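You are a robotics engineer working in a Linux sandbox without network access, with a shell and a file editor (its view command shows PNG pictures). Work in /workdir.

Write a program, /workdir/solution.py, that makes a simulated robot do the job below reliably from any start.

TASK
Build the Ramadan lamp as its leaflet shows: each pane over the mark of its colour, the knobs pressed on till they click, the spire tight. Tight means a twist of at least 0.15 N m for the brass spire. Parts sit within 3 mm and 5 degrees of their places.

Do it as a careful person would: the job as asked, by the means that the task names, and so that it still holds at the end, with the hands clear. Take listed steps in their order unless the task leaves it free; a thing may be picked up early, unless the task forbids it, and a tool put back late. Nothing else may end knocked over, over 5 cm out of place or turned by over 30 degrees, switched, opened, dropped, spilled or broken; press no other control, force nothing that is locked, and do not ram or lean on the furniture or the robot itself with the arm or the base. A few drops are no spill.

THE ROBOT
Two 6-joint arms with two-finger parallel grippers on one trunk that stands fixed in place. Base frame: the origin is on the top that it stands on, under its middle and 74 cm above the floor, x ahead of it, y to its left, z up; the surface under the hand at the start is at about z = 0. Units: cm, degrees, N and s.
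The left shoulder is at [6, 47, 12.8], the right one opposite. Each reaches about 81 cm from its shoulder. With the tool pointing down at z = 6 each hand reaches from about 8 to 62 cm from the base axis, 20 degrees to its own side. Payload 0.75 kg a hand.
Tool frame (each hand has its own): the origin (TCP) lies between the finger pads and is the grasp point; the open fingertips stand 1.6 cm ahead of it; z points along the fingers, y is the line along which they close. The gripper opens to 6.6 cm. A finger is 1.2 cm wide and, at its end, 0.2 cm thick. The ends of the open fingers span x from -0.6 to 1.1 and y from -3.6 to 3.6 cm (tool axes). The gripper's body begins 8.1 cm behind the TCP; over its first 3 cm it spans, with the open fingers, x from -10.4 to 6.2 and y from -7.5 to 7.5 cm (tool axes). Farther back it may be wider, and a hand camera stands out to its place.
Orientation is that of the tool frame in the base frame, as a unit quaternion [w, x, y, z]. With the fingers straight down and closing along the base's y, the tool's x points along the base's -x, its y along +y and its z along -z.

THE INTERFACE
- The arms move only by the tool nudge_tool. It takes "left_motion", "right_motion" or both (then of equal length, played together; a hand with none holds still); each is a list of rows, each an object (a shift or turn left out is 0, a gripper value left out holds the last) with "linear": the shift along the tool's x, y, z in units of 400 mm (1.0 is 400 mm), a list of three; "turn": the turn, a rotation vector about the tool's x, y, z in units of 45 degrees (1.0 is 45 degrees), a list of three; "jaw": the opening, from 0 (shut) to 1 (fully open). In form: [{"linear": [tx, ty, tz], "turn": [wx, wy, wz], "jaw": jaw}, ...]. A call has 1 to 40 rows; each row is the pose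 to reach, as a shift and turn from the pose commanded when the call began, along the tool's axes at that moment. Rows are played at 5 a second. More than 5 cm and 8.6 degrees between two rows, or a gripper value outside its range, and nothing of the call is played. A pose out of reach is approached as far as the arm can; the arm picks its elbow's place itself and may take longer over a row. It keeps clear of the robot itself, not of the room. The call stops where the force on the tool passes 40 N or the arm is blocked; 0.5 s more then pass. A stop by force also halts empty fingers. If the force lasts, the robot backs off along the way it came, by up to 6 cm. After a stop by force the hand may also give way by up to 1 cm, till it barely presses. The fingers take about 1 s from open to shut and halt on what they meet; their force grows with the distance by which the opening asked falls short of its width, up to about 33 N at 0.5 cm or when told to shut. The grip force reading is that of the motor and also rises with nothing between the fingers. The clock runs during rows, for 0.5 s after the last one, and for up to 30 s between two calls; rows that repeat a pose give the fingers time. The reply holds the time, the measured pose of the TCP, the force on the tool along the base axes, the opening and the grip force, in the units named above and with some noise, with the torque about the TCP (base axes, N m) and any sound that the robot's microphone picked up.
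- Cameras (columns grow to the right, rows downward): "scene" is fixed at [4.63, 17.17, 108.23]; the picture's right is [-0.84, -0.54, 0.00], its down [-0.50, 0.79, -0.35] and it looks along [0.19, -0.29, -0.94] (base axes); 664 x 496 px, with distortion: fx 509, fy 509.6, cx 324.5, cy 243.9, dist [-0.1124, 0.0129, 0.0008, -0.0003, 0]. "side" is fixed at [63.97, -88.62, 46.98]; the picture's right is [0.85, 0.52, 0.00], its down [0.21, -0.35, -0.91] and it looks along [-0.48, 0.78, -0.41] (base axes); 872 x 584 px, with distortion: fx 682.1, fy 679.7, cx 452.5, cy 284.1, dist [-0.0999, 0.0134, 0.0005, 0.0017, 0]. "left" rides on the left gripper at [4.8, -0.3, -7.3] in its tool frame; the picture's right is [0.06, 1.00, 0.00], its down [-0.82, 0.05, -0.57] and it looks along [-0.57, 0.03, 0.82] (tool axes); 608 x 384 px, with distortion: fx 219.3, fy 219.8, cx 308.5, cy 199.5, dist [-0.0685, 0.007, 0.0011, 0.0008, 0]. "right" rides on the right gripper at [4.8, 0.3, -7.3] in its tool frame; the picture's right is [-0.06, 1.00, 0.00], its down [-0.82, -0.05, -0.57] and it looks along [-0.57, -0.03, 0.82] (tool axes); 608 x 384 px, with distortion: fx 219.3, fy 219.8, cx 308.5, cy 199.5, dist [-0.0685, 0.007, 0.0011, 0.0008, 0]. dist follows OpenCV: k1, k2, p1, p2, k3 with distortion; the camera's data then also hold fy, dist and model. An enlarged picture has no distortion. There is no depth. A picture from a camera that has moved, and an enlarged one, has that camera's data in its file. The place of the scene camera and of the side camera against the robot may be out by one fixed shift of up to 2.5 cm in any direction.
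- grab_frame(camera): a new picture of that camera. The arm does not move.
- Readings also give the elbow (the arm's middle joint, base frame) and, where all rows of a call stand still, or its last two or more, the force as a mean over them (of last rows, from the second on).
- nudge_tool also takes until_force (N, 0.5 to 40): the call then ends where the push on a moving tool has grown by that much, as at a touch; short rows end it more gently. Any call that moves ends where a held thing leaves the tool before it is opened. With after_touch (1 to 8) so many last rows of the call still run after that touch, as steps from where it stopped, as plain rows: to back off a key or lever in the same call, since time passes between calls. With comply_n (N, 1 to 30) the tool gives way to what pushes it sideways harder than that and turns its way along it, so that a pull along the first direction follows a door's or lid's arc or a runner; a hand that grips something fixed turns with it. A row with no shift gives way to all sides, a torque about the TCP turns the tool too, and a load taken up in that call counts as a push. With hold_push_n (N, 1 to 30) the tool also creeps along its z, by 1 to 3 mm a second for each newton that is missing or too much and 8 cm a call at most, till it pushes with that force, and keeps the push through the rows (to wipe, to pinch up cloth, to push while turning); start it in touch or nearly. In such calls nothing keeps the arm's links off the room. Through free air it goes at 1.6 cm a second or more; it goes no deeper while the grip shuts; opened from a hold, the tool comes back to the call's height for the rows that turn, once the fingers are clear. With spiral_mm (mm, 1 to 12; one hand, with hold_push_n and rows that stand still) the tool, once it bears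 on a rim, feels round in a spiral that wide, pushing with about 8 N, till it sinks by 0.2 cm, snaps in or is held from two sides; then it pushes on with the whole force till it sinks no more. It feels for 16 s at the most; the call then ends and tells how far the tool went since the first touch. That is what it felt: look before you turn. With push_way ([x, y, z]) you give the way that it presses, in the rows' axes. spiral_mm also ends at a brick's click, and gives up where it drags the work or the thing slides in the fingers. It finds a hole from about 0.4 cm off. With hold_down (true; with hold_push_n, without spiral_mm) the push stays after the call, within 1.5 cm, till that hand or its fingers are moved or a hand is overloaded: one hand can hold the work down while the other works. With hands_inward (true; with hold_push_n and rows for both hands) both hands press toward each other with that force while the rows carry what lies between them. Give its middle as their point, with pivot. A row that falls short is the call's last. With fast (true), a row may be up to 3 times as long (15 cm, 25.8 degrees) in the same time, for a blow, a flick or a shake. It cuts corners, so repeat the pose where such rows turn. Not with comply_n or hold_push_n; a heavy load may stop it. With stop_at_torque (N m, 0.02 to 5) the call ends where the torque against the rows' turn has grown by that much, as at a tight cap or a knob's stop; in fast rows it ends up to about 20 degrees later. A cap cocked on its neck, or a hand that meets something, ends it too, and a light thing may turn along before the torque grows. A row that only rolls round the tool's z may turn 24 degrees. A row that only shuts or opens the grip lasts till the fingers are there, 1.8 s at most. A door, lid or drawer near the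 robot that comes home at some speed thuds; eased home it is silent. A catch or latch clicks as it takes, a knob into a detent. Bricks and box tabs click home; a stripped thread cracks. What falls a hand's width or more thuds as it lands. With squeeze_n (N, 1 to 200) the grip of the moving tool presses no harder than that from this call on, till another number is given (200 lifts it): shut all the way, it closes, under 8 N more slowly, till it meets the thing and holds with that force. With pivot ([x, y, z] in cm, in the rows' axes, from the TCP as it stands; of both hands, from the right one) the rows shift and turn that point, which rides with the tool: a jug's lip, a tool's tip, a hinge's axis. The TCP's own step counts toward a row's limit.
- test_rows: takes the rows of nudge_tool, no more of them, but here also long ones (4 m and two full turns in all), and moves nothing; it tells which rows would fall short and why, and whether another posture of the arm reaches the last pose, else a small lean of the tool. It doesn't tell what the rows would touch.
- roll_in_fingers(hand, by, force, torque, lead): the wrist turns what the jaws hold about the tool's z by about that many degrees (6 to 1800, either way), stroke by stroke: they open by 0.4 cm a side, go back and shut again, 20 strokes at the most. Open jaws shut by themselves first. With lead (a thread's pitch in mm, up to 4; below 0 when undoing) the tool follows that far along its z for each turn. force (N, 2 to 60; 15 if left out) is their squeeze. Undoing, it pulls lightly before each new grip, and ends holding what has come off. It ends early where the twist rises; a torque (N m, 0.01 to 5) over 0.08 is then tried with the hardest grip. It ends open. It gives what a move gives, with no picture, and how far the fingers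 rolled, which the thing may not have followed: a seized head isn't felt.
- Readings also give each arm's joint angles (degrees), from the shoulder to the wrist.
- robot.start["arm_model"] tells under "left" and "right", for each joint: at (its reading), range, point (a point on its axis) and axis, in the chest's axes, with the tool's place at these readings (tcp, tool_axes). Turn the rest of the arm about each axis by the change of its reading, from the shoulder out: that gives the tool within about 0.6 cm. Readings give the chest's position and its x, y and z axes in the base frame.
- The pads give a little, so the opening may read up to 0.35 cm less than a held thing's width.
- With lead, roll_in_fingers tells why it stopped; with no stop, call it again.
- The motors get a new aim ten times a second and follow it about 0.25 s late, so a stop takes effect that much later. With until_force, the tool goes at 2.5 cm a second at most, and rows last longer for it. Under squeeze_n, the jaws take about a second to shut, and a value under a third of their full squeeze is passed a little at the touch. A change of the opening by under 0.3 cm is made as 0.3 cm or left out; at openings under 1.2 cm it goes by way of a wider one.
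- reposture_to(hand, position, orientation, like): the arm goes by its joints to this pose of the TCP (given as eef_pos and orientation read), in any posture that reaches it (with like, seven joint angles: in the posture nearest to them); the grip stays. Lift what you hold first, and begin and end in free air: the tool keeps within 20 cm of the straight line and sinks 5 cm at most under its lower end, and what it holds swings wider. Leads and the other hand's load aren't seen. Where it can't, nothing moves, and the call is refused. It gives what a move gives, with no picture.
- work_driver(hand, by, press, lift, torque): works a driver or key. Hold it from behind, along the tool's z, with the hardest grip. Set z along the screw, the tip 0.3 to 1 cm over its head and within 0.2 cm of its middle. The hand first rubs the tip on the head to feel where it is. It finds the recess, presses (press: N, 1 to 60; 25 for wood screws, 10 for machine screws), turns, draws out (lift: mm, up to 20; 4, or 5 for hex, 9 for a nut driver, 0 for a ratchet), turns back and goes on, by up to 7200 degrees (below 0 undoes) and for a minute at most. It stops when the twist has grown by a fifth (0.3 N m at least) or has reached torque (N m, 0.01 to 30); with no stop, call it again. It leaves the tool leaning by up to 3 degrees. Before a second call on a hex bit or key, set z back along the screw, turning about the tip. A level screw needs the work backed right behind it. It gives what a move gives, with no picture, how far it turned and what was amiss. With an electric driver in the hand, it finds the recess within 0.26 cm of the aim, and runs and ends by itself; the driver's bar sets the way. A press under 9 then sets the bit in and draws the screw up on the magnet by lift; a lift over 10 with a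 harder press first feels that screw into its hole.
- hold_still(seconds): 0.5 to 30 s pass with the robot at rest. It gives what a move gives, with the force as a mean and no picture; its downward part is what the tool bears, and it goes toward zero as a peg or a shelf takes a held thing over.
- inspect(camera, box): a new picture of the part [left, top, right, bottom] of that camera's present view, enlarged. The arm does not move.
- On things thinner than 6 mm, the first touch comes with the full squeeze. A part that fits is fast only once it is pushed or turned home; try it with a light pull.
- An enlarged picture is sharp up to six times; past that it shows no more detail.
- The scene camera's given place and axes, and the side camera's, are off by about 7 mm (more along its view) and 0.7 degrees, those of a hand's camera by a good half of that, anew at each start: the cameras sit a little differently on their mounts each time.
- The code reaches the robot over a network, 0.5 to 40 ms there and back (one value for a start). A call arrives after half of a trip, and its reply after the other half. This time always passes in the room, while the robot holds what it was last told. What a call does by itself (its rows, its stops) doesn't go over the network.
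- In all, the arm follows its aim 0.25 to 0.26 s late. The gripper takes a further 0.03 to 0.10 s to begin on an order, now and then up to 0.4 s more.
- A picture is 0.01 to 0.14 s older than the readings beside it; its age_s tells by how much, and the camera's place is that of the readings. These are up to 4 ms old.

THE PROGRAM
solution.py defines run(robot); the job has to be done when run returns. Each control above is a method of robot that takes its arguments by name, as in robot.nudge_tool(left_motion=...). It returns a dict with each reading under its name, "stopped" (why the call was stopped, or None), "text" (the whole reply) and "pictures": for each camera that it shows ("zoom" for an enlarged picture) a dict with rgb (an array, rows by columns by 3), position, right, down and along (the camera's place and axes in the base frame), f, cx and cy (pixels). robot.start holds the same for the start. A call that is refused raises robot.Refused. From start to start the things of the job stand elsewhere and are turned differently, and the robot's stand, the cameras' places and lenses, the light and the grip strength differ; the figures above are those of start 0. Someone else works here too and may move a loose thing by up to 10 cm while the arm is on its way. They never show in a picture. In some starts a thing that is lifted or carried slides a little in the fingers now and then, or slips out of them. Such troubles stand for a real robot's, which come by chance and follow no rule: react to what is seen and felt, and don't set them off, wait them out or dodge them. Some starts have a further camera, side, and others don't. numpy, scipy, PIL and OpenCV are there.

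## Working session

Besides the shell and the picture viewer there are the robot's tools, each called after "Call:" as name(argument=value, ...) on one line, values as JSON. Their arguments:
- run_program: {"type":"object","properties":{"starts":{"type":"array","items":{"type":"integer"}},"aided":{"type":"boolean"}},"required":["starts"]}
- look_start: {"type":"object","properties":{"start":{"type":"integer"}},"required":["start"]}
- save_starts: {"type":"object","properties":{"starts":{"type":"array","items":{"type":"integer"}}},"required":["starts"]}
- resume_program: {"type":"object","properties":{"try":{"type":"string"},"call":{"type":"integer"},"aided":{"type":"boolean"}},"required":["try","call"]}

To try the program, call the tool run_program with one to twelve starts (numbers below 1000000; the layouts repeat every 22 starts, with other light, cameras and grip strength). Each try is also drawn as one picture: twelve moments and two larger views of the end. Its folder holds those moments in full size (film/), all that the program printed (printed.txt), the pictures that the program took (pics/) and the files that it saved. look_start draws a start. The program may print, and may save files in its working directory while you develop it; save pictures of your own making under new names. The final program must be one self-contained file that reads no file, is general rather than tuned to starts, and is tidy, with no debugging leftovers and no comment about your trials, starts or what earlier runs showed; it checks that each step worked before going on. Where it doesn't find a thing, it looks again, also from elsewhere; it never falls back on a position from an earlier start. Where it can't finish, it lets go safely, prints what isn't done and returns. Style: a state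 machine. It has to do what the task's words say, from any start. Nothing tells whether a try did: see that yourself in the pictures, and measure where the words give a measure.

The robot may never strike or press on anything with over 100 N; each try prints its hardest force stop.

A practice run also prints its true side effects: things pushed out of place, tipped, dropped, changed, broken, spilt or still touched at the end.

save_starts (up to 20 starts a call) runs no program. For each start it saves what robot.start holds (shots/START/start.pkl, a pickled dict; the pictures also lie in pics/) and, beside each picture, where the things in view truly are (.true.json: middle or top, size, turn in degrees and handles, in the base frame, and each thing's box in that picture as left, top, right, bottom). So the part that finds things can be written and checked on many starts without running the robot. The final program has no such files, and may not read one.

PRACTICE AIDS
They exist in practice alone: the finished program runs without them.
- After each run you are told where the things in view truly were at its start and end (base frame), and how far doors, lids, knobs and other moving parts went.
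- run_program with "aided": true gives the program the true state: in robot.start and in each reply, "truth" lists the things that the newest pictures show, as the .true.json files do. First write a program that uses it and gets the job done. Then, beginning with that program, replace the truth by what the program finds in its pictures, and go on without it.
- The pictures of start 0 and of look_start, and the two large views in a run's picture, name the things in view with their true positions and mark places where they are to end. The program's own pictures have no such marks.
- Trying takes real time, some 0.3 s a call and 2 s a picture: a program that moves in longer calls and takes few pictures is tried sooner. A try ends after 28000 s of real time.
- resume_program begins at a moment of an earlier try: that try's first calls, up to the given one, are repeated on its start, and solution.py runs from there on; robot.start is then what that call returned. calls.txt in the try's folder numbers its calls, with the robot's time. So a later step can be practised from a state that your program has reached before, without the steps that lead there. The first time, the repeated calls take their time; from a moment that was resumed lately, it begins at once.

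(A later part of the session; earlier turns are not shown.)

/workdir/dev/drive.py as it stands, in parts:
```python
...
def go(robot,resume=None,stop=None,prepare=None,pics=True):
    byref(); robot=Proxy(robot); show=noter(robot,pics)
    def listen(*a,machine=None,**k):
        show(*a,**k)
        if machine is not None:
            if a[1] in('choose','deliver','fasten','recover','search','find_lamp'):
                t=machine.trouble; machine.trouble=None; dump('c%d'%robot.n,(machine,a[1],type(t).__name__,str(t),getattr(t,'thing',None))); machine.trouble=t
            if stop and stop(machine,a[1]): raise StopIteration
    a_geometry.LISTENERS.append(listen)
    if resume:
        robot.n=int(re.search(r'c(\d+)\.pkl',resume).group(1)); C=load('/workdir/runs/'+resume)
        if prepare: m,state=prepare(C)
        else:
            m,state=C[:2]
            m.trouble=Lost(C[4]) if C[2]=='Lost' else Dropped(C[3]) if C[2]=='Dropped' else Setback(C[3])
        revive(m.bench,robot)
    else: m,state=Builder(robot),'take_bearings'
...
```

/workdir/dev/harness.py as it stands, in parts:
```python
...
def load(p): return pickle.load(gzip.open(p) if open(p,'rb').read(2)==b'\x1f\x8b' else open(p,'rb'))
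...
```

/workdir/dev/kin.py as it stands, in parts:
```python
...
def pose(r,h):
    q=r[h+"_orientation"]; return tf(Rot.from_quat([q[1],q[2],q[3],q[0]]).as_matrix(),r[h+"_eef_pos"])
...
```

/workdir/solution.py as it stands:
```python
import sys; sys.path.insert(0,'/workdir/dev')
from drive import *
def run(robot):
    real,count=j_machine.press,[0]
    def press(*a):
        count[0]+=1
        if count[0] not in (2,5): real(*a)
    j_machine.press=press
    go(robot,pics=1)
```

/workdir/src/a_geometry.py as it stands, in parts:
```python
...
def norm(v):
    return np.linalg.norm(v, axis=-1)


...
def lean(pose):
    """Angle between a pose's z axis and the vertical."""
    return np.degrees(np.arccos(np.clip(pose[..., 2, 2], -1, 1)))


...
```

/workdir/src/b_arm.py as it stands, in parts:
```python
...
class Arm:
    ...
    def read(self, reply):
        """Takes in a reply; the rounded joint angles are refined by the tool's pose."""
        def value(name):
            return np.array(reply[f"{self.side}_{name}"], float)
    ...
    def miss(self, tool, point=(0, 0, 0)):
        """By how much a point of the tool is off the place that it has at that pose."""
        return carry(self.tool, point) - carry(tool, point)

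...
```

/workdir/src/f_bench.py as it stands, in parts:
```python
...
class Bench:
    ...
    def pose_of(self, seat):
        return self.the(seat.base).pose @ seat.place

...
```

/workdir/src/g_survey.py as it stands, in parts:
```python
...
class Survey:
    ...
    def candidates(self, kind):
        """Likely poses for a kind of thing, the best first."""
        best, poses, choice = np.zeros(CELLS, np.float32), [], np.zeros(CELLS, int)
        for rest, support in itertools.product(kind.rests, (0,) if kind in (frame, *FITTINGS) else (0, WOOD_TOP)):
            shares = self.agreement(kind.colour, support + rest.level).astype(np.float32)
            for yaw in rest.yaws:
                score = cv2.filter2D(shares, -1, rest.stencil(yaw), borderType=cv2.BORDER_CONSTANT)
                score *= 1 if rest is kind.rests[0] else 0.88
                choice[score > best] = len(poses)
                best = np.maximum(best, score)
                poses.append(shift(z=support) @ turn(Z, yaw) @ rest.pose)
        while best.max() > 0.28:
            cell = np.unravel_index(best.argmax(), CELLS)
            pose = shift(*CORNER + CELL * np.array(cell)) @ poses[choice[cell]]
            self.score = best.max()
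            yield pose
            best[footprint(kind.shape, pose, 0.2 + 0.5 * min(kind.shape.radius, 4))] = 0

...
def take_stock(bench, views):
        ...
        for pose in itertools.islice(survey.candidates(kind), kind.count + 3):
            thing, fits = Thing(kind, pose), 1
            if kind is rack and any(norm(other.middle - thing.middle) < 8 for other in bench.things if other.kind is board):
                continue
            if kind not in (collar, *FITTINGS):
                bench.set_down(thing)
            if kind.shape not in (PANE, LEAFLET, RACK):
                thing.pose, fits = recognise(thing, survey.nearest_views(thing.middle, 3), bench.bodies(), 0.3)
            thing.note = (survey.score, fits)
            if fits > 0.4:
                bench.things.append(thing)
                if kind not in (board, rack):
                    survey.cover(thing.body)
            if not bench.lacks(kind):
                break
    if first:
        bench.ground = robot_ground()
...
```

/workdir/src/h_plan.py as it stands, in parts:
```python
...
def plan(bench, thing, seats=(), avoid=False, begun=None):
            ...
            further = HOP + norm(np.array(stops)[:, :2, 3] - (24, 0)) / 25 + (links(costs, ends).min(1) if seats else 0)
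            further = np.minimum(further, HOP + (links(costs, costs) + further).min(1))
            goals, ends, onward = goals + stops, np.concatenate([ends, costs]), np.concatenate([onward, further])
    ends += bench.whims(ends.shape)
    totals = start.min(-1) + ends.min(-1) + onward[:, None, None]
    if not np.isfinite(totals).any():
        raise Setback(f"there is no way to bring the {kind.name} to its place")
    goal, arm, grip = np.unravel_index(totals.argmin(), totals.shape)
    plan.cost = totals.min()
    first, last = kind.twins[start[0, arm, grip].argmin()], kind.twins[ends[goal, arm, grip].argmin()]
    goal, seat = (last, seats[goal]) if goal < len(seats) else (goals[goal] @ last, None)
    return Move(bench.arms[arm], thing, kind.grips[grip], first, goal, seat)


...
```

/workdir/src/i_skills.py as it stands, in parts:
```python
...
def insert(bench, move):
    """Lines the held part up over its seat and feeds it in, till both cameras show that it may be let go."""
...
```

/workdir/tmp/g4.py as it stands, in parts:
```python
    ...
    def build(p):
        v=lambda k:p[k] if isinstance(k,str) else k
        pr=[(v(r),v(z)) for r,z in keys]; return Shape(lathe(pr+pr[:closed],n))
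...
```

```bash
cd /workdir; cat tmp/ed.py; cat tmp/lg.py; cat tmp/pr.py; cat tmp/lv.py; df -h /workdir | tail -1; du -sh runs; python -V; python -c "import pyflakes" 
```

```text
def sub(p,a,b,n=1):
    p='/workdir/'+p; s=open(p).read(); assert s.count(a)>=1,(p,a); open(p,'w').write(s.replace(a,b) if n==0 else s.replace(a,b,n))
"""lg.py RUN [from] [to] [regex]: condensed log"""
import sys,re,glob
for d in sorted(glob.glob('/workdir/runs/%s'%sys.argv[1]) or glob.glob('/workdir/runs/%s*'%sys.argv[1])):
    lo,hi=(int(sys.argv[2]) if len(sys.argv)>2 else 0),(int(sys.argv[3]) if len(sys.argv)>3 else 10**9)
    pat=sys.argv[4] if len(sys.argv)>4 else ''
    print('==',d.split('/')[-1]); n=0
    for l in open(d+'/log.txt'):
        m=re.match(r'\s*\[?(\d+)',l); n=int(m.group(1)) if m else n
        if lo<=n<=hi and re.search(pat,l):
            l=re.sub(r'^(\d+) \d+s',r'\1',l.strip()); l=re.sub(r'\s+',' ',l).replace('[ ','[').replace(' ]',']').replace('0.','.').replace('-. ','0 ').replace(' . ',' 0 ') if 0 else re.sub(r'(?<!\d)0\.(?=\d)','.',re.sub(r'\s+',' ',l).replace('[ ','[').replace(' ]',']'))
            print(l[:int(sys.argv[5]) if len(sys.argv)>5 else 200])
import re,glob,sys
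for d in sorted(glob.glob('/workdir/runs/%s*'%sys.argv[1])):
    L=open(d+'/log.txt').read().split('\n'); cur=None; mv=''
    for l in L:
        m=re.search(r' move (\w+) (\d+) (\d+) seat',l)
        if m: mv=m.group(1)[0]+' '+m.group(3)
        if 'state press_home' in l: mv='tip'
        m=re.match(r'(\d+) \d+s press (\S+) \[(.*)\] (\S+)',l)
        if m:
            if cur is None: cur=[m.group(1),mv,[],'']
            f=m.group(3).split(); cur[2].append('%.0f/%d'%(float(f[2]),100*(0.8-float(m.group(2))))+('w%.1f'%float(m.group(4)) if mv=='tip' and float(m.group(4))>.05 else ''))
        elif 'heard' in l and cur: cur[3]+=l.split(':')[1]
        elif 'state' in l and cur:
            if mv=='tip' or not cur[3]: print(d.split('start')[1],cur[0],cur[1],' '.join(cur[2]),cur[3] or '--NONE--')
            else: print(d.split('start')[1],cur[1],cur[2][-1],cur[3],end=' ; ')
            cur=None
import sys,json; sys.path.insert(0,'/workdir/dev')
from drive import *
from show import bgr,dots,mont
byref()
def machine(run,n=None):
    ns=sorted(int(re.search(r'c(\d+)\.pkl',p).group(1)) for p in glob.glob(f'/workdir/runs/{run}/c[0-9]*.pkl'))
    k=ns[-1] if n is None else max([m for m in ns if m<=n] or ns[:1])
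    m=load(f'/workdir/runs/{run}/c{k}.pkl')[0]
    for a in m.bench.arms: a.__dict__.setdefault('sore',[])
    return m
def view(run,n,b,width=6.6,side=None):
    files=sorted(int(os.path.basename(f).split('_')[0]) for f in glob.glob(f'/workdir/runs/{run}/pics/*_zoom.json'))
    calls=[int(l.split()[0]) for l in open(f'/workdir/runs/{run}/calls.txt') if 'inspect' in l][-len(files):]
    n=files[calls.index(n)]
    p=json.load(open(f'/workdir/runs/{run}/pics/{n:03d}_zoom.json')); p['rgb']=cv2.imread(f'/workdir/runs/{run}/pics/{n:03d}_zoom.png')[...,::-1].copy()
    best=None
    for a in b.arms:
        if side and a.side!=side: continue
        w=a.width; a.width=width; v=View(a,p); a.width=w
        if np.isfinite(v.q).all() and (best is None or norm(v.pose[:3,3]-a.shoulder[:3,3])<norm(best.pose[:3,3]-best.arm.shoulder[:3,3])): best=v
    return best
/dev/vda        252G  5.6G   76G   7% /
4.0G	runs
Python 3.13.15Traceback (most recent call last):
  File "<string>", line 1, in <module>
    import pyflakes
ModuleNotFoundError: No module named 'pyflakes'
```

```bash
cd /workdir; cat > build.py <<'EOF'
"""concatenates src/*.py into one self-contained file: build.py [out]"""
import ast,re,sys
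ORDER='a_geometry c_shapes b_arm d_vision e_room e2_things f_bench g_survey h_plan i_skills j_machine'.split()
parts=[]
for name in ORDER:
    text=open(f'/workdir/src/{name}.py').read(); lines=text.split('\n'); drop=set()
    for node in ast.walk(ast.parse(text)):
        gone=False
        if isinstance(node,ast.ImportFrom) and node.module in ORDER: gone=True
        if isinstance(node,ast.Expr) and isinstance(node.value,ast.Call) and getattr(node.value.func,'id','')=='note': gone=True
        if isinstance(node,ast.FunctionDef) and node.name=='note': gone=True
        if isinstance(node,ast.Assign) and ast.unparse(node.targets[0]) in('LISTENERS','thing.note','self.score','plan.cost'): gone=True
        if gone: drop|=set(range(node.lineno-1,node.end_lineno))
    parts.append('\n'.join(l for i,l in enumerate(lines) if i not in drop).strip('\n'))
out=re.sub(r'\n{4,}','\n\n\n','\n\n\n'.join(parts))+'\n'
tree=ast.parse(out)
assert 'note' not in re.findall(r'\w+',out)
# unused names
defs=[n.name for n in ast.walk(tree) if isinstance(n,(ast.FunctionDef,ast.ClassDef))]+[t.id for n in tree.body if isinstance(n,ast.Assign) for x in n.targets for t in ast.walk(x) if isinstance(t,ast.Name)]
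words=re.findall(r'\w+',out)
print('unused:',[d for d in defs if words.count(d)<2 and not d.startswith('__')])
for f in ast.walk(tree):
    if isinstance(f,ast.FunctionDef):
        st={n.id for n in ast.walk(f) if isinstance(n,ast.Name) and isinstance(n.ctx,ast.Store)}|{a.arg for a in f.args.args}; ld={n.id for n in ast.walk(f) if isinstance(n,ast.Name) and isinstance(n.ctx,ast.Load)}
        if st-ld-{'_','self'}: print('unused local in',f.name,st-ld-{'_','self'})
open(sys.argv[1] if len(sys.argv)>1 else '/workdir/solution.py','w').write(out)
print(out.count('\n'),'lines; longest',max(map(len,out.split('\n'))))
EOF
python build.py tmp/built.py && python -c "
import sys; sys.path.insert(0,'tmp'); import built; print('ok')"; cd tmp; python pr.py 040 | fold -w 220 | head -80
```

```text
unused: []
unused local in unseen_ground {'y'}
unused local in locate {'share'}
unused local in let_go {'bench'}
unused local in put_down {'left'}
2249 lines; longest 138
ok
1 r 60 20/27  snap ; 1 1376 tip 9/1 13/6 16/11 18/11 24/11 29/12 34/13 --NONE--
1 1408 tip 12/1 16/7 19/7 21/7 26/7 31/9  snap
1 r 75 19/27  snap ; 1 l 45 22/36  snap ; 1 1644 tip 8/2 14/8 17/8 22/8 24/8 29/8 31/9 34/9 --NONE--
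1 1678 tip 12/3 15/13  snap
1 1776 r 75 7/0 10/1 14/4 16/12 18/26 20/36 25/49 28/48 --NONE--
1 1810 tip 11/0 15/2 16/4 22/11  snap
10 r 60 15/13  snap ; 10 1301 tip 12/2 13/3 18/8 22/8 24/8 28/11  snap
10 r 45 15/14  snap ; 10 l 75 13/13  snap ; 10 1573 tip 10/1 14/6 18/7 22/8 25/9 30/9 34/9 --NONE--
10 1606 tip 13/5 17/9 20/10 24/11 28/11 32/12 36/12 --NONE--
10 1637 tip 13/1 15/3 19/8 23/10 27/9 30/10 36/10 --NONE--
10 1673 tip 7/1 15/3 15/5 17/7 24/11 25/12 31/12 36/15  snap
10 l 60 14/11  snap ; 11 r 60 18/12  snap ; 11 1229 tip 12/4 16/8 19/8 23/10 27/11 32/12 34/12 --NONE--
11 1264 tip 12/0 15/6 20/6 22/6 26/6 33/5 37/5 --NONE--
11 1301 tip 8/0 10/0 12/1 15/-1 17/9  snap
11 r 45 16/13  snap ; 11 r 60 21/7  snap ; 11 1692 tip 13/1 18/3 17/4 23/11  snap
11 l 60 13/10  snap ; 3 r 60 22/25  snap ; 3 1441 tip 13/1 17/5 19/11 21/12 28/12 32/12 32/13 38/13 --NONE--
3 1475 tip 11/0 14/0 17/1 21/6 25/6 30/5 34/7 --NONE--
3 1508 tip 8/0 12/1 15/7 20/10 24/10 27/10 29/10 34/11 --NONE--
3 1543 tip 11/2 14/5 17/6 21/11  snap
3 l 60 20/30  snap ; 3 r 60 22/20  snap ; 3 1881 tip 10/2 12/13  snap
3 1991 l 60 6/1 9/1 13/2 17/4 18/19 21/31 27/32 29/32 --NONE--
3 2025 tip 14/2 17/5 22/8 24/7 29/8 31/9 37/12  snap
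4 1047 l 75 6/1 9/2 12/2 17/4 19/30 21/33 25/34 30/36 --NONE--
4 1078 tip 14/0 16/1 19/3 22/11  snap
4 1217 tip 13/11 --NONE--
4 r 60 16/7  snap ; 4 r 45 20/16  snap ; 4 1558 tip 8/2 10/11 15/10 20/9 22/9 28/9 32/9 34/10 --NONE--
4 1594 tip 9/1 14/4 19/11  snap
4 r 45 10/13  snap ; 5 r 45 13/10  snap ; 5 1424 tip 10/3 12/3 16/4 19/9  snap
5 r 45 17/12  snap ; 5 l 45 16/12  snap ; 5 1697 tip 12/1 14/2 17/6 22/9 26/10 27/12  snap
5 l 60 18/16  snap ; 7 r 60 20/16  snap ; 7 1232 tip 12/2 14/6 18/9 23/10 26/10 30/11 36/10 --NONE--
7 1266 tip 10/1 15/3 17/4 24/12  snap
7 1331 r 75 8/0 12/2 15/3 16/33 22/33 24/33 28/33 --NONE--
7 1363 tip 13/1 17/4 18/9 25/12 24/12 28/12 32/12 37/12  snap
7 r 45 17/16  snap ; 7 1644 tip 9/0 13/2 17/5 16/14  snap
9 r 60 19/21  snap ; 9 1257 tip 11/0 13/-1 16/9  snap
9 r 60 17/71  snap ; 9 1388 r 45 9/0 11/0 15/1 18/2 20/9 22/35 28/35 --NONE--
9 1420 tip 12/0 15/2 20/7 22/8 26/8 30/8 33/8 --NONE--
9 1454 tip 12/1 14/1 18/2 19/3 25/11  snap
9 1552 tip 12/1 15/6 17/7 23/10 26/10 30/10 34/10 --NONE--
9 1582 tip 12/1 15/2 17/7 22/9 25/9 29/9 32/9 36/10 --NONE--
9 1660 tip 10/1w1.2 12/2w1.2 17/1w1.2 17/15w1.2 18/53w1.1 --NONE--
9 1688 tip 13/1 17/2 23/10  snap
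9 r 45 16/12  snap ; 
```

```bash
cd /workdir/tmp; cat > pr2.py <<'EOF'
import re,glob,sys
for d in sorted(glob.glob('/workdir/runs/%s*'%sys.argv[1])):
    L=open(d+'/log.txt').read().split('\n'); cur=None; tip=False
    for l in L:
        if 'state' in l:
            if cur: print(d.split('start')[1],cur[0],cur[1],' '.join(cur[2]),cur[3] or '--NONE--')
            cur=None
        m=re.match(r'(\d+) \d+s on tip (\S+) \[(.*)\] \[(.*)\]',l)
        if m: cur=[m.group(1),'miss(%s)'%' '.join(m.group(3).split()),['(%s)'%','.join('%.0f'%float(v) for v in m.group(4).split())],'']
        m=re.match(r'(\d+) \d+s press (\S+) \[(.*)\] (\S+)',l)
        if m and cur: cur[2].append('(%s)'%','.join('%.0f'%float(v) for v in m.group(3).split()))
        elif 'heard' in l and cur: cur[3]+=l.split(':')[1]
EOF
python pr2.py 040 | awk '{printf "%s %s %s %s %s  %s %s .. %s %s\n",$1,$2,$3,$4,$5,$6,$7,$(NF-1),$NF}'
```

```text
1 1375 miss(-0.07 -0.01 0.)  (-1,-2,7) (-0,-2,9) .. (2,-2,34) --NONE--
1 1407 miss(0.01 0.02 -0.05)  (-0,-0,9) (0,-0,12) .. (0,-0,31) snap
1 1643 miss(0.04 -0.12 0.08)  (-3,2,7) (-3,3,8) .. (-6,6,34) --NONE--
1 1677 miss(0.02 -0.08 0.14)  (-0,0,8) (-0,0,12) .. (-0,0,15) snap
1 1809 miss(-0.01 0.05 -0.07)  (-0,1,11) (-2,-1,11) .. (-1,-5,22) snap
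10 1300 miss(0.02 -0.12 0.08)  (-1,0,10) (0,1,12) .. (-1,1,28) snap
10 1572 miss(0.02 -0.06 0.1)  (-2,2,8) (0,1,10) .. (1,-1,34) --NONE--
10 1605 miss(0.06 -0.1 0.13)  (4,1,11) (-0,0,13) .. (2,-2,36) --NONE--
10 1636 miss(0.05 -0.1 0.11)  (2,-1,10) (2,-1,13) .. (1,0,36) --NONE--
10 1672 miss(-0.03 0.03 0.11)  (1,1,3) (-1,-0,7) .. (3,3,36) snap
11 1228 miss(0.17 -0.13 0.09)  (-0,-4,9) (0,-1,12) .. (-0,-2,34) --NONE--
11 1263 miss(0.03 0.08 -0.01)  (5,4,11) (1,-0,12) .. (2,2,37) --NONE--
11 1300 miss(-0.02 0.15 -0.04)  (5,3,6) (3,2,8) .. (-0,2,17) snap
11 1691 miss(0.02 -0.06 0.06)  (-0,2,8) (1,1,13) .. (-0,2,23) snap
3 1440 miss(0.04 -0.03 0.05)  (1,-1,7) (4,-3,13) .. (-1,1,38) --NONE--
3 1474 miss(-0.03 0.13 0.07)  (-1,1,10) (-2,-3,11) .. (3,3,34) --NONE--
3 1507 miss(0.06 -0.05 0.04)  (-3,3,6) (-3,3,8) .. (0,2,34) --NONE--
3 1542 miss(0.02 0.09 0.09)  (-0,-3,8) (-1,-0,11) .. (-2,-4,21) snap
3 1880 miss(0. -0.05 0.03)  (3,-3,8) (1,-1,10) .. (1,-0,12) snap
3 2024 miss(-0.03 -0.07 0.07)  (-1,-1,9) (0,-3,14) .. (-1,-1,37) snap
4 1077 miss(0.04 -0.08 0.14)  (-1,1,8) (-1,-1,14) .. (-0,-2,22) snap
4 1216 miss(0. -0.11 0.17)  (-0,2,9) (-2,4,13) .. (-2,4,13) snap
4 1557 miss(0.01 -0.11 0.17)  (2,3,5) (1,3,8) .. (1,0,34) --NONE--
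4 1593 miss(-0.06 -0.05 0.17)  (0,0,8) (1,2,9) .. (-1,2,19) snap
5 1423 miss(0.13 -0.12 0.08)  (0,-1,7) (2,-0,10) .. (2,-1,19) snap
5 1696 miss(-0.03 -0.12 0.06)  (-0,0,10) (1,-1,12) .. (-0,-2,27) snap
7 1231 miss(0.05 -0.11 0.08)  (2,0,9) (2,0,12) .. (4,-2,36) --NONE--
7 1265 miss(0.03 0.14 0.05)  (3,3,8) (2,1,10) .. (2,3,24) snap
7 1362 miss(0.04 -0.12 0.16)  (4,-4,11) (4,-3,13) .. (-4,3,37) snap
7 1643 miss(-0. 0.03 -0.02)  (-1,-2,5) (-1,-1,9) .. (-0,2,16) snap
9 1256 miss(0.1 0.09 0.06)  (1,2,7) (2,4,11) .. (1,4,16) snap
9 1419 miss(0.02 -0.05 0.11)  (-0,2,8) (-1,-0,12) .. (2,3,33) --NONE--
9 1453 miss(0.07 0.02 0.11)  (2,1,7) (-1,2,12) .. (-1,2,25) snap
9 1551 miss(0.03 -0.09 0.12)  (-0,2,9) (2,1,12) .. (3,-1,34) --NONE--
9 1581 miss(0.09 -0.07 0.1)  (-1,0,8) (-1,-0,12) .. (-0,-0,36) --NONE--
9 1687 miss(-0.01 -0.07 0.07)  (-4,1,10) (-2,-1,13) .. (-2,2,23) snap
```

```bash
cd /workdir/runs; grep -l . 03[89]*/log.txt 040*/log.txt | while read f; do grep -n -E "left the tool|thud|slid" $f | cut -c1-170 | sed "s|^|${f%/log.txt} |"; done | head -40; echo; cd ../tmp; cat > kn.py <<'EOF'
from lv import *
for d in sorted(glob.glob('/workdir/runs/%s*'%sys.argv[1])):
    run=d.split('/')[-1]; L=open(d+'/log.txt').read().split('\n'); out=[]
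    for i,l in enumerate(L):
        m=re.match(r'(\d+) \d+s state deliver',l)
        if not m: continue
        try: M=load(f'{d}/c{m.group(1)}.pkl')[0]
        except Exception as e: continue
        mv=M.move
        if mv is None or mv.thing.kind.name!='knob' or not mv.seat: continue
        tool=M.bench.pose_of(mv.seat)@mv.goal@mv.grip.pose
        cam=(tool@mv.arm.eye)[:3,3]; lamp=M.bench.the(frame).pose[:3,3]
        seg=[]
        for k in L[i+1:]:
            if ' state ' in k: nxt=k.split()[-1]; break
            seg.append(k)
        n=sum(' off ' in k and 'T held' not in k for k in seg)
        low=[min(float(x.split('/')[0]) for x in re.findall(r'\d\.\d\d/\d+',k) if int(x.split('/')[1])>20) for k in seg if ' sight ' in k]
        out.append('%s %s%d z%.0f r%.0f n%d %.2f%s'%(m.group(1),mv.arm.side[0],180-lean(tool),cam[2],norm((cam-lamp)[:2]),n,min(low or [0]),'' if nxt=='fasten' else ' FAIL'))
    print(run,' | '.join(out))
EOF
python kn.py 040; python kn.py 039
```

```text
038_start3 954:   [2060] stopped in row 2 (left hand): the held thing left the tool; the commanded pose is now the measured one stopped in row 2 (left hand): the held thing left the
038_start3 955:2060 2167s SETBACK the left arm was stopped: stopped in row 2 (left hand): the held thing left the tool; the commanded pose is now the measured one
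038_start3 978:   [2231] stopped in row 2 (left hand): the held thing left the tool; the commanded pose is now the measured one stopped in row 2 (left hand): the held thing left the
038_start3 979:2231 2360s SETBACK the left arm was stopped: stopped in row 2 (left hand): the held thing left the tool; the commanded pose is now the measured one
039_start0 256:   [1102] stopped in row 1 (right hand): the held thing left the tool; the commanded pose is now the measured one stopped in row 1 (right hand): the held thing left t
039_start0 257:1102 1199s SETBACK the right arm was stopped: stopped in row 1 (right hand): the held thing left the tool; the commanded pose is now the measured one
039_start0 558:   [2039] stopped in row 2 (left hand): the held thing left the tool; the commanded pose is now the measured one stopped in row 2 (left hand): the held thing left the
039_start0 559:2039 2269s SETBACK the left arm was stopped: stopped in row 2 (left hand): the held thing left the tool; the commanded pose is now the measured one
039_start2 596:   [2441] stopped in row 2 (left hand): the held thing left the tool; the commanded pose is now the measured one stopped in row 2 (left hand): the held thing left the
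039_start2 597:2441 2518s SETBACK the left arm was stopped: stopped in row 2 (left hand): the held thing left the tool; the commanded pose is now the measured one
039_start7 429:   [1708] stopped in row 1 (left hand): the held thing left the tool; the commanded pose is now the measured one stopped in row 1 (left hand): the held thing left the
039_start7 430:1708 1764s SETBACK the left arm was stopped: stopped in row 1 (left hand): the held thing left the tool; the commanded pose is now the measured one
039_start7 439:   [1737] stopped in row 1 (left hand): the held thing left the tool; the commanded pose is now the measured one stopped in row 1 (left hand): the held thing left the
039_start7 440:1737 1798s SETBACK the left arm was stopped: stopped in row 1 (left hand): the held thing left the tool; the commanded pose is now the measured one
039_start7 442:   [1738] stopped in row 1 (left hand): the held thing left the tool; the commanded pose is now the measured one stopped in row 1 (left hand): the held thing left the
039_start7 443:1738 1798s SETBACK the left arm was stopped: stopped in row 1 (left hand): the held thing left the tool; the commanded pose is now the measured one
039_start8 428:   [1618] stopped in row 1 (left hand): the held thing left the tool; the commanded pose is now the measured one stopped in row 1 (left hand): the held thing left the
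039_start8 429:1618 1834s SETBACK the left arm was stopped: stopped in row 1 (left hand): the held thing left the tool; the commanded pose is now the measured one
039_start8 437:   [1626] stopped in row 2 (left hand): the held thing left the tool; the commanded pose is now the measured one stopped in row 2 (left hand): the held thing left the
039_start8 438:1626 1847s SETBACK the left arm was stopped: stopped in row 2 (left hand): the held thing left the tool; the commanded pose is now the measured one
040_start1 77:   [344] stopped in row 5 (left hand): the held thing left the tool; the commanded pose is now the measured one stopped in row 5 (left hand): the held thing left the t
040_start1 78:345 527s SETBACK the left arm was stopped: stopped in row 5 (left hand): the held thing left the tool; the commanded pose is now the measured one
040_start9 502:   [1793] stopped in row 1 (right hand): the held thing left the tool; the commanded pose is now the measured one stopped in row 1 (right hand): the held thing left t
040_start9 503:1793 1909s SETBACK the right arm was stopped: stopped in row 1 (right hand): the held thing left the tool; the commanded pose is now the measured one

040_start1 1193 r60 z15 r11 n4 0.44 | 1315 r59 z23 r9 n2 0.67 | 1439 r75 z21 r13 n2 0.72 | 1514 l44 z24 r6 n2 0.63 | 1584 r44 z24 r6 n2 0.41 | 1736 r74 z13 r14 n3 0.50
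040_start10 1132 r59 z23 r9 n2 0.65 | 1241 r44 z24 r5 n2 0.58 | 1337 r44 z24 r9 n2 0.66 | 1409 l75 z21 r14 n2 0.66 | 1511 r44 z24 r6 n2 0.71 | 1762 l59 z23 r11 n2 0.59
040_start11 1059 r60 z15 r8 n3 0.59 | 1148 r59 z23 r10 n3 0.70 | 1379 r44 z24 r5 n4 0.52 | 1511 r59 z23 r11 n2 0.68 | 1627 l75 z21 r13 n2 0.70 | 1726 l59 z22 r11 n3 0.48
040_start3 1308 r60 z16 r10 n2 0.70 | 1378 r60 z16 r15 n2 0.70 | 1625 l59 z23 r10 n3 0.63 | 1709 r60 z16 r13 n2 0.68 | 1824 r44 z23 r8 n2 0.74 | 1958 l59 z23 r11 n2 0.53
040_start4 975 l75 z21 r13 n4 0.51 | 1161 l44 z24 r9 n2 0.73 | 1291 r59 z23 r9 n3 0.66 | 1385 r44 z24 r10 n2 0.75 | 1499 l59 z23 r11 n2 0.65 | 1628 r44 z24 r6 n5 0.64
040_start5 1300 r44 z24 r7 n2 0.63 | 1366 l74 z13 r15 n2 0.63 | 1454 r44 z24 r5 n2 0.49 | 1571 l44 z24 r5 n2 0.70 | 1635 r44 z24 r9 n2 0.65 | 1851 l60 z15 r15 n2 0.69
040_start7 915 r60 z15 r9 n7 0.20 FAIL | 1034 r69 z13 r16 n3 0.68 | 1172 r60 z15 r13 n2 0.44 | 1295 r74 z12 r16 n2 0.62 | 1397 r44 z25 r5 n2 0.26 FAIL | 1463 r47 z25 r6 n3 0.30 | 1579 r44 z25 r5 n2 0.28
040_start9 1134 r60 z15 r10 n2 0.62 | 1201 r59 z23 r9 n2 0.62 | 1284 r60 z15 r15 n2 0.70 | 1354 r44 z24 r5 n2 0.50 | 1495 l59 z22 r10 n2 0.69 | 1627 l0 z23 r10 n2 0.53 | 1719 r44 z24 r6 n2 0.65
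039_start0 1178 r60 z15 r15 n2 0.58 | 1257 l59 z22 r5 n2 0.49 | 1326 r60 z15 r14 n2 0.75 | 1421 l75 z21 r13 n2 0.59 | 1488 r60 z15 r12 n2 0.64 | 1604 l44 z23 r6 n2 0.63
039_start1 1188 r60 z15 r10 n2 0.63 | 1288 r75 z21 r14 n2 0.68 | 1366 l44 z24 r7 n2 0.73 | 1444 r89 z19 r15 n2 0.66 | 1565 l59 z23 r11 n2 0.52
039_start2 1583 r59 z23 r9 n2 0.50 | 1655 r75 z21 r13 n2 0.59 | 1784 l59 z22 r10 n2 0.53 | 1856 r59 z23 r10 n2 0.42 | 1929 r44 z24 r5 n2 0.48 | 2009 l59 z22 r10 n2 0.55
039_start4 1161 r75 z21 r14 n2 0.74 | 1311 l75 z21 r13 n2 0.68 | 1431 l44 z24 r9 n4 0.62 | 1561 r59 z23 r12 n2 0.61 | 1637 r44 z24 r6 n2 0.65
039_start5 1022 l74 z12 r16 n2 0.63 | 1091 r44 z24 r7 n2 0.67 | 1157 r89 z19 r15 n2 0.57 | 1270 r44 z24 r5 n2 0.59 | 1343 r44 z24 r8 n2 0.55
039_start6 1130 r60 z15 r9 n2 0.56 | 1211 l74 z12 r15 n2 0.58 | 1276 r44 z24 r7 n2 0.60 | 1353 r44 z24 r10 n2 0.61 | 1448 r44 z24 r5 n2 0.61
039_start7 1215 r60 z15 r12 n2 0.61 | 1308 r89 z19 r16 n8 0.48 FAIL | 1504 r74 z12 r14 n8 0.40 FAIL | 1575 r72 z12 r14 n4 0.42 | 1854 r44 z24 r7 n2 0.32 | 1930 r0 z24 r11 n0 0.14 FAIL | 1951 r0 z24 r10 n0 0.07 FAIL | 1959 r0 z24 r11 n0 0.11 FAIL | 1966 r0 z24 r4 n0 0.02 FAIL | 1973 r0 z24 r2 n0 0.13 FAIL | 2026 l75 z21 r13 n0 0.13 FAIL
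039_start8 1114 l59 z22 r12 n2 0.62 | 1196 r59 z22 r8 n2 0.54 | 1314 r44 z23 r4 n2 0.31 | 1393 r44 z23 r9 n2 0.64 | 1470 r44 z23 r5 n2 0.19 | 1545 l44 z23 r5 n2 0.72
```

```bash
cd /workdir/tmp; python lg.py 040_start7 1390 2400 'state|SETBACK|sight|off|move|locate| T |heard' 190 | cut -c1-190 | head -120
```

```text
== 040_start7
1397 state deliver
[1401] T held corner knob off [-.06 .08 .04] tilt 1
1402 sight knob [-.13 -.12 .4 .23 -1.87 .36] base [.04 0. .06] [-0. 0. 0.] .81/133 .71/45 .72/57
1411 sight knob [-.3 .08 .81 .27 1.14 .38] base [-.03 .43 -.05] [.28 -.13 -0.] .29/121 .77/180 .34/35 .62/58 .52/98 .65/605
1411 off [.01 -.07 .9 -1.09 1.06 -.06]
1438 sight knob [-.11 .3 -.42 -.86 -3.42 -1.41] base [-0. .51 -.18] [.25 -.25 -.26] .45/80 .74/94 .47/41 .48/84 .60/118 .83/605
1438 off [.45 .23 0. .98 -3.53 .38]
1463 sight knob [.28 -.14 .11 -.29 -13.61 -.89] base [.03 -.31 -.06] [.19 -.15 -.35] .26/121 .70/175 .37/57 .52/74 .58/132 .84/647
1463 SETBACK the knob is not to be made out in the fingers
1463 state recover
1463 state choose
1463 state reconsider
1463 move on True
1463 state deliver
[1470] T held corner knob off [.31 -.18 -.16] tilt 10
1471 sight knob [.16 -.45 -.19 .73 -9.73 1.36] base [-.05 -.77 .06] [0. -0. 0.] .69/133 .43/71 .51/123
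1480 sight knob [.25 -.49 -.37 .64 -9.94 1.01] base [-.04 -.72 0.] [.05 -.04 -.15] .74/126 .79/149 .30/146 .49/204 .79/146 .78/639
1480 off [.33 -.54 1.71 -.97 -10.12 .17]
1486 sight knob [.08 .02 -.04 0. .25 -.32] base [-.03 -.05 -.03] [-0. -.05 -.14] .67/129 .79/147 .65/46 .55/58 .76/227 .78/999
1486 off [-.04 .08 1.51 .17 -.06 -.58]
1508 sight knob [.03 .01 -.03 .04 .13 .15] base [-.04 -.03 .01] [.01 -.06 -.19] .67/129 .75/109 .80/52 .83/91 .90/248 .76/965
1508 off [-.04 -.05 .05 .08 -.05 .54]
1508 state fasten
[1512] None heard: snap
1516 state check
1516 state tick_off
1516 state choose
1516 state fetch
[1522] T corner knob [18.9 11. 14.9] -105.0 0
1522 locate knob .89 .73 [15.63 -35.1 .64] 90
1522 move right 15 0 [12.6 -16.56 .65]
1528 locate knob .88 .79 [15.62 -35.17 .64] 91
1540 state deliver
1556 state choose
1556 state fetch
[1560] T corner knob [13.3 -17.6 .6] -150.0 90
1560 locate knob .88 .78 [13.18 -17.58 .64] 90
1560 move right 45 45 seat
1565 locate knob .82 .78 [13.14 -17.52 .64] 90
1579 state deliver
[1583] T held corner knob off [.01 -0. -.1] tilt 0
1584 sight knob [-.04 -.14 .28 .05 -1.28 .07] base [-.04 -.08 -0.] [0. 0. -0.] .81/130 .60/15 .76/36
1592 sight knob [-.2 .11 .71 .51 3.5 .66] base [.01 .29 -.16] [.23 -.13 -.06] .28/120 .76/177 .00/0 .33/28 .57/110 .82/671
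1592 off [-.24 -.19 1.15 -1.14 2.54 -.02]
1618 sight knob [-.24 .25 -.34 .37 -.12 .46] base [-.03 .37 -.22] [.23 -.17 -.23] .45/82 .70/111 .58/7 .42/50 .59/151 .85/617
1618 off [.32 .18 -.02 -.93 1.08 -1.01]
1618 state fasten
1621 state check
[1623] T corner knob [16.9 4.8 15.1] -34.0 0
1626 sight knob [.3 .52 -.63 .1 -.1 .33] base [-.04 -.41 -.33] [.22 -.03 -.14] .60/105 .51/96 .43/18 .46/36 .62/145 .85/630
1626 SETBACK the knob is not home
1626 state press_home
[1647] None heard: snap
1651 state check
1651 state tick_off
1651 state choose
1651 state fetch
1656 locate knob .92 .84 [48.87 4.34 .65] 90
1656 move left 15 15 [9.6 21.16 .65]
1663 locate knob .93 .8 [48.81 4.3 .66] 90
1679 SETBACK the fingers do not get down beside the knob
1679 state recover
1679 state choose
1679 state fetch
1684 locate knob .93 .8 [48.85 4.33 .65] 89
1684 move left 16 15 [10.8 23.24 .65]
1689 locate knob .89 .82 [49.05 4.29 .69] 91
1712 SETBACK the fingers do not get down beside the knob
1712 state recover
1712 state choose
1712 state fetch
1718 locate knob .9 .71 [48.94 4.31 .65] 89
1718 move left 16 15 [9.6 21.16 .65]
1723 locate knob .93 .82 [48.8 4.28 .67] 89
1736 SETBACK the fingers do not get down beside the knob
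1736 state recover
1736 state choose
1736 state fetch
1741 locate knob .93 .77 [48.83 4.26 .66] 89
1741 move left 31 30 [12.6 -16.16 .65]
1746 locate knob .83 .84 [49.12 4.3 .69] 91
1759 SETBACK the fingers do not get down beside the knob
1759 state recover
1759 state choose
1759 state fetch
1765 locate knob .9 .79 [48.95 4.3 .66] 89
1765 move left 10 5 [11.4 22.2 .65]
1769 locate knob .93 .82 [48.86 4.37 .68] 89
1781 SETBACK the fingers do not get down beside the knob
1781 state recover
1781 state choose
1781 state fetch
1786 locate knob .93 .83 [48.86 4.32 .65] 90
1786 move left 20 5 [18.6 22.56 .65]
1791 locate knob .94 .72 [48.87 4.03 .68] 90
1806 SETBACK the fingers do not get down beside the knob
1806 state recover
1806 state choose
1806 state fetch
1811 locate knob .94 .8 [48.84 4.13 .65] 90
1811 move left 15 15 [10.8 23.24 .65]
1817 locate knob .93 .83 [48.81 4.3 .65] 89
1836 SETBACK the fingers do not get down beside the knob
1836 state recover
1836 state choose
1836 state fetch
1841 locate knob .93 .82 [48.9 4.25 .65] 89
1841 move left 30 15 [11.4 22.2 .65]
1847 locate knob .93 .84 [48.86 4.24 .68] 89
1859 SETBACK the fingers do not get down beside the knob
1859 state recover
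1859 state choose
1859 state fetch
1865 locate knob .91 .85 [48.91 4.22 .67] 88
1865 move left 32 30 [13.8 -16.16 .65]
1870 locate knob .83 .71 [49.18 4.31 .7] 90
1885 SETBACK the fingers do not get down beside the knob
1885 state recover
1885 state choose
```

```bash
cd /workdir/tmp; python lg.py 040 0 400 'calibrated|SETBACK' 260; python lg.py 039 0 400 'calibrated' 260; python lg.py 040_start7 0 200 ' cal ' | tr '\n' ' '; python lg.py 040_start7 0 2400 'at grip' | tail -22 | cut -c1-80
```

```text
== 040_start1
125 calibrated [32.1 -1.27 0. 0. 0. 31.31] [.03 .03 .01 .02 .01 .01 .02 .01 .02 .01 .01 .02 .02 .01 .02 .03 .02 .01]
253 SETBACK the knob is not where it was
345 SETBACK the left arm was stopped: stopped in row 5 (left hand): the held thing left the tool; the commanded pose is now the measured one
352 SETBACK the frame is not where it was
== 040_start10
125 calibrated [29.68 12.53 0. 0. 0. 13.07] [.01 .01 .01 .01 .01 .01 .01 .01 .01 .02 .03 .03 .02 .02 .01 .02 .03 .02]
180 SETBACK the frame is not where it was
== 040_start11
77 SETBACK the pictures of the frame do not agree
205 calibrated [28.21 5.74 0. 0. 0. 30.63] [.03 .02 .02 .02 .01 .03 .01 .02 .02 .01 .02 .02 .02 .02 .02 .01 .02 .02]
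210 SETBACK the frame is not where it was
== 040_start3
124 calibrated [19.65 6.8 0. 0. 0. 31.97] [.01 .02 .01 .01 .02 .02 .01 .02 .02 .02 .02 .03 .01 .01 .04 .02 .02 .01]
== 040_start4
128 calibrated [16.84 -1.3 0. 0. 0. 31.12] [.04 .03 .02 .02 .02 .02 .02 .02 .02 .01 .04 .02 .01 .01 .01 .01 .01 .01]
== 040_start5
125 calibrated [26.98 9.97 0. 0. 0. 2.34] [.02 .01 .02 .01 .01 .01 .02 .01 .01 .01 .01 .01 .01 .01 .01 .01 .01 .01]
== 040_start7
126 calibrated [31.14 8.39 0. 0. 0. 29.65] [.02 .01 .01 .02 .01 0. .01 .01 .01 .01 .04 .03 .04 .03 .02 .02]
== 040_start9
126 calibrated [32.75 .56 0. 0. 0. 26.13] [.02 .02 .01 .01 .01 .01 .01 .03 .03 .01 .01 .01 0. .01 .01 .01 .01 .01]
== 039_start0
124 calibrated [29.74 .22 0. 0. 0. -18.59] [.02 .01 .01 .01 .01 .01 .01 .02 .01 0. .01 0. .01 .01 .01 .01 .01 .01]
== 039_start1
125 calibrated [32.15 -1.32 0. 0. 0. 31.32] [.02 .01 .01 .01 .01 .02 .01 .01 .03 .01 .02 .02 .02 .02 .02 .02 .01]
== 039_start2
127 calibrated [38.4 -11.53 0. 0. 0. .21] [.02 .04 .02 .02 .01 .01 .01 .03 .02 .01 .01 .02 .01 .02 .01 .01 0. .01]
== 039_start4
128 calibrated [16.83 -1.28 0. 0. 0. 31.08] [.01 .01 .01 .01 .02 .02 .01 .02 .01 .01 .02 .01 .01 .01 .01 .02 .02]
== 039_start5
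124 calibrated [27. 9.94 0. 0. 0. 2.32] [.01 .01 .03 .01 .01 .01 .02 .01 .01 .02 .02 .02 .02 .01 .02 .01 .01 .01]
== 039_start6
127 calibrated [30.36 -2.96 0. 0. 0. -6.95] [.02 .01 .01 .01 .01 .01 .02 .02 .02 .01 .01 .01 .02 .01 .02 .01 .01 .02]
== 039_start7
125 calibrated [31.13 8.36 0. 0. 0. 29.63] [.01 0. .03 .01 .01 .01 .01 .01 .02 .03 .04 .03 .04 .03 .03 .04]
== 039_start8
127 calibrated [33.62 -1.16 0. 0. 0. 31.96] [.02 .02 .02 .01 .01 .01 .01 .01 .02 .03 .01 .02 .01 0. .01 .01 .02 .01]
== 040_start7 71 cal right .78 74 cal right .82 77 cal right .82 80 cal right .83 84 cal right .82 87 cal right .84 90 cal right .84 93 cal right .84 96 cal right .84 100 cal left .87 103 cal left .86 107 cal left .85 110 cal left .83 113 cal left .84 116 cal left .85 120 cal left .86 123 cal left .89 126 cal left .84 1169 at grip .02 [.05 .07 -0.] [.9 1.7 2.8]
1292 at grip -.03 [.02 -0. -.03] [.8 1.2 2.8]
1394 at grip .03 [-.05 -.18 .04] [-.1 -1.8 3.1]
1537 at grip -.04 [-.08 -.11 -.03] [.7 -.6 1.6]
1576 at grip .01 [-0. .06 .03] [-.1 -4. 6.6]
1679 at grip .35 [.09 -.13 .36] [6.1 -7.8 5.2]
1712 at grip .32 [-.08 .17 .34] [-3.7 6.1 3.2]
1736 at grip .35 [.07 .01 .36] [1.1 -1.3 5.1]
1759 at grip .4 [-.01 -.15 .42] [6.3 -8.4 4.3]
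1781 at grip .34 [-.05 -.03 .72] [-7.6 7.7 1.]
1806 at grip .42 [.05 .03 .43] [.8 -.7 3.3]
1836 at grip .32 [-.05 .02 .33] [3. -4. 3.]
1859 at grip .46 [.24 -.01 .48] [-2.9 1.9 2.1]
1885 at grip .43 [.01 -.21 .46] [2. -1.5 2.4]
1917 at grip .36 [.02 -.05 .39] [6.2 -7.3 5.]
1944 at grip .32 [-.11 .1 .37] [3.3 -4.2 3.5]
1969 at grip .36 [-.2 .25 .35] [-6.4 6. -.2]
1992 at grip .45 [.15 .1 .45] [5.8 -5.4 .7]
2023 at grip .37 [.15 -.1 .43] [1.5 -1.4 4.5]
2053 at grip .34 [-0. -.08 .39] [7.9 -8.6 5.5]
2081 at grip .38 [.06 -.15 .41] [3. -4.7 2.]
2109 at grip .41 [-.1 -.05 .46] [7.6 -7.7 .5]
```

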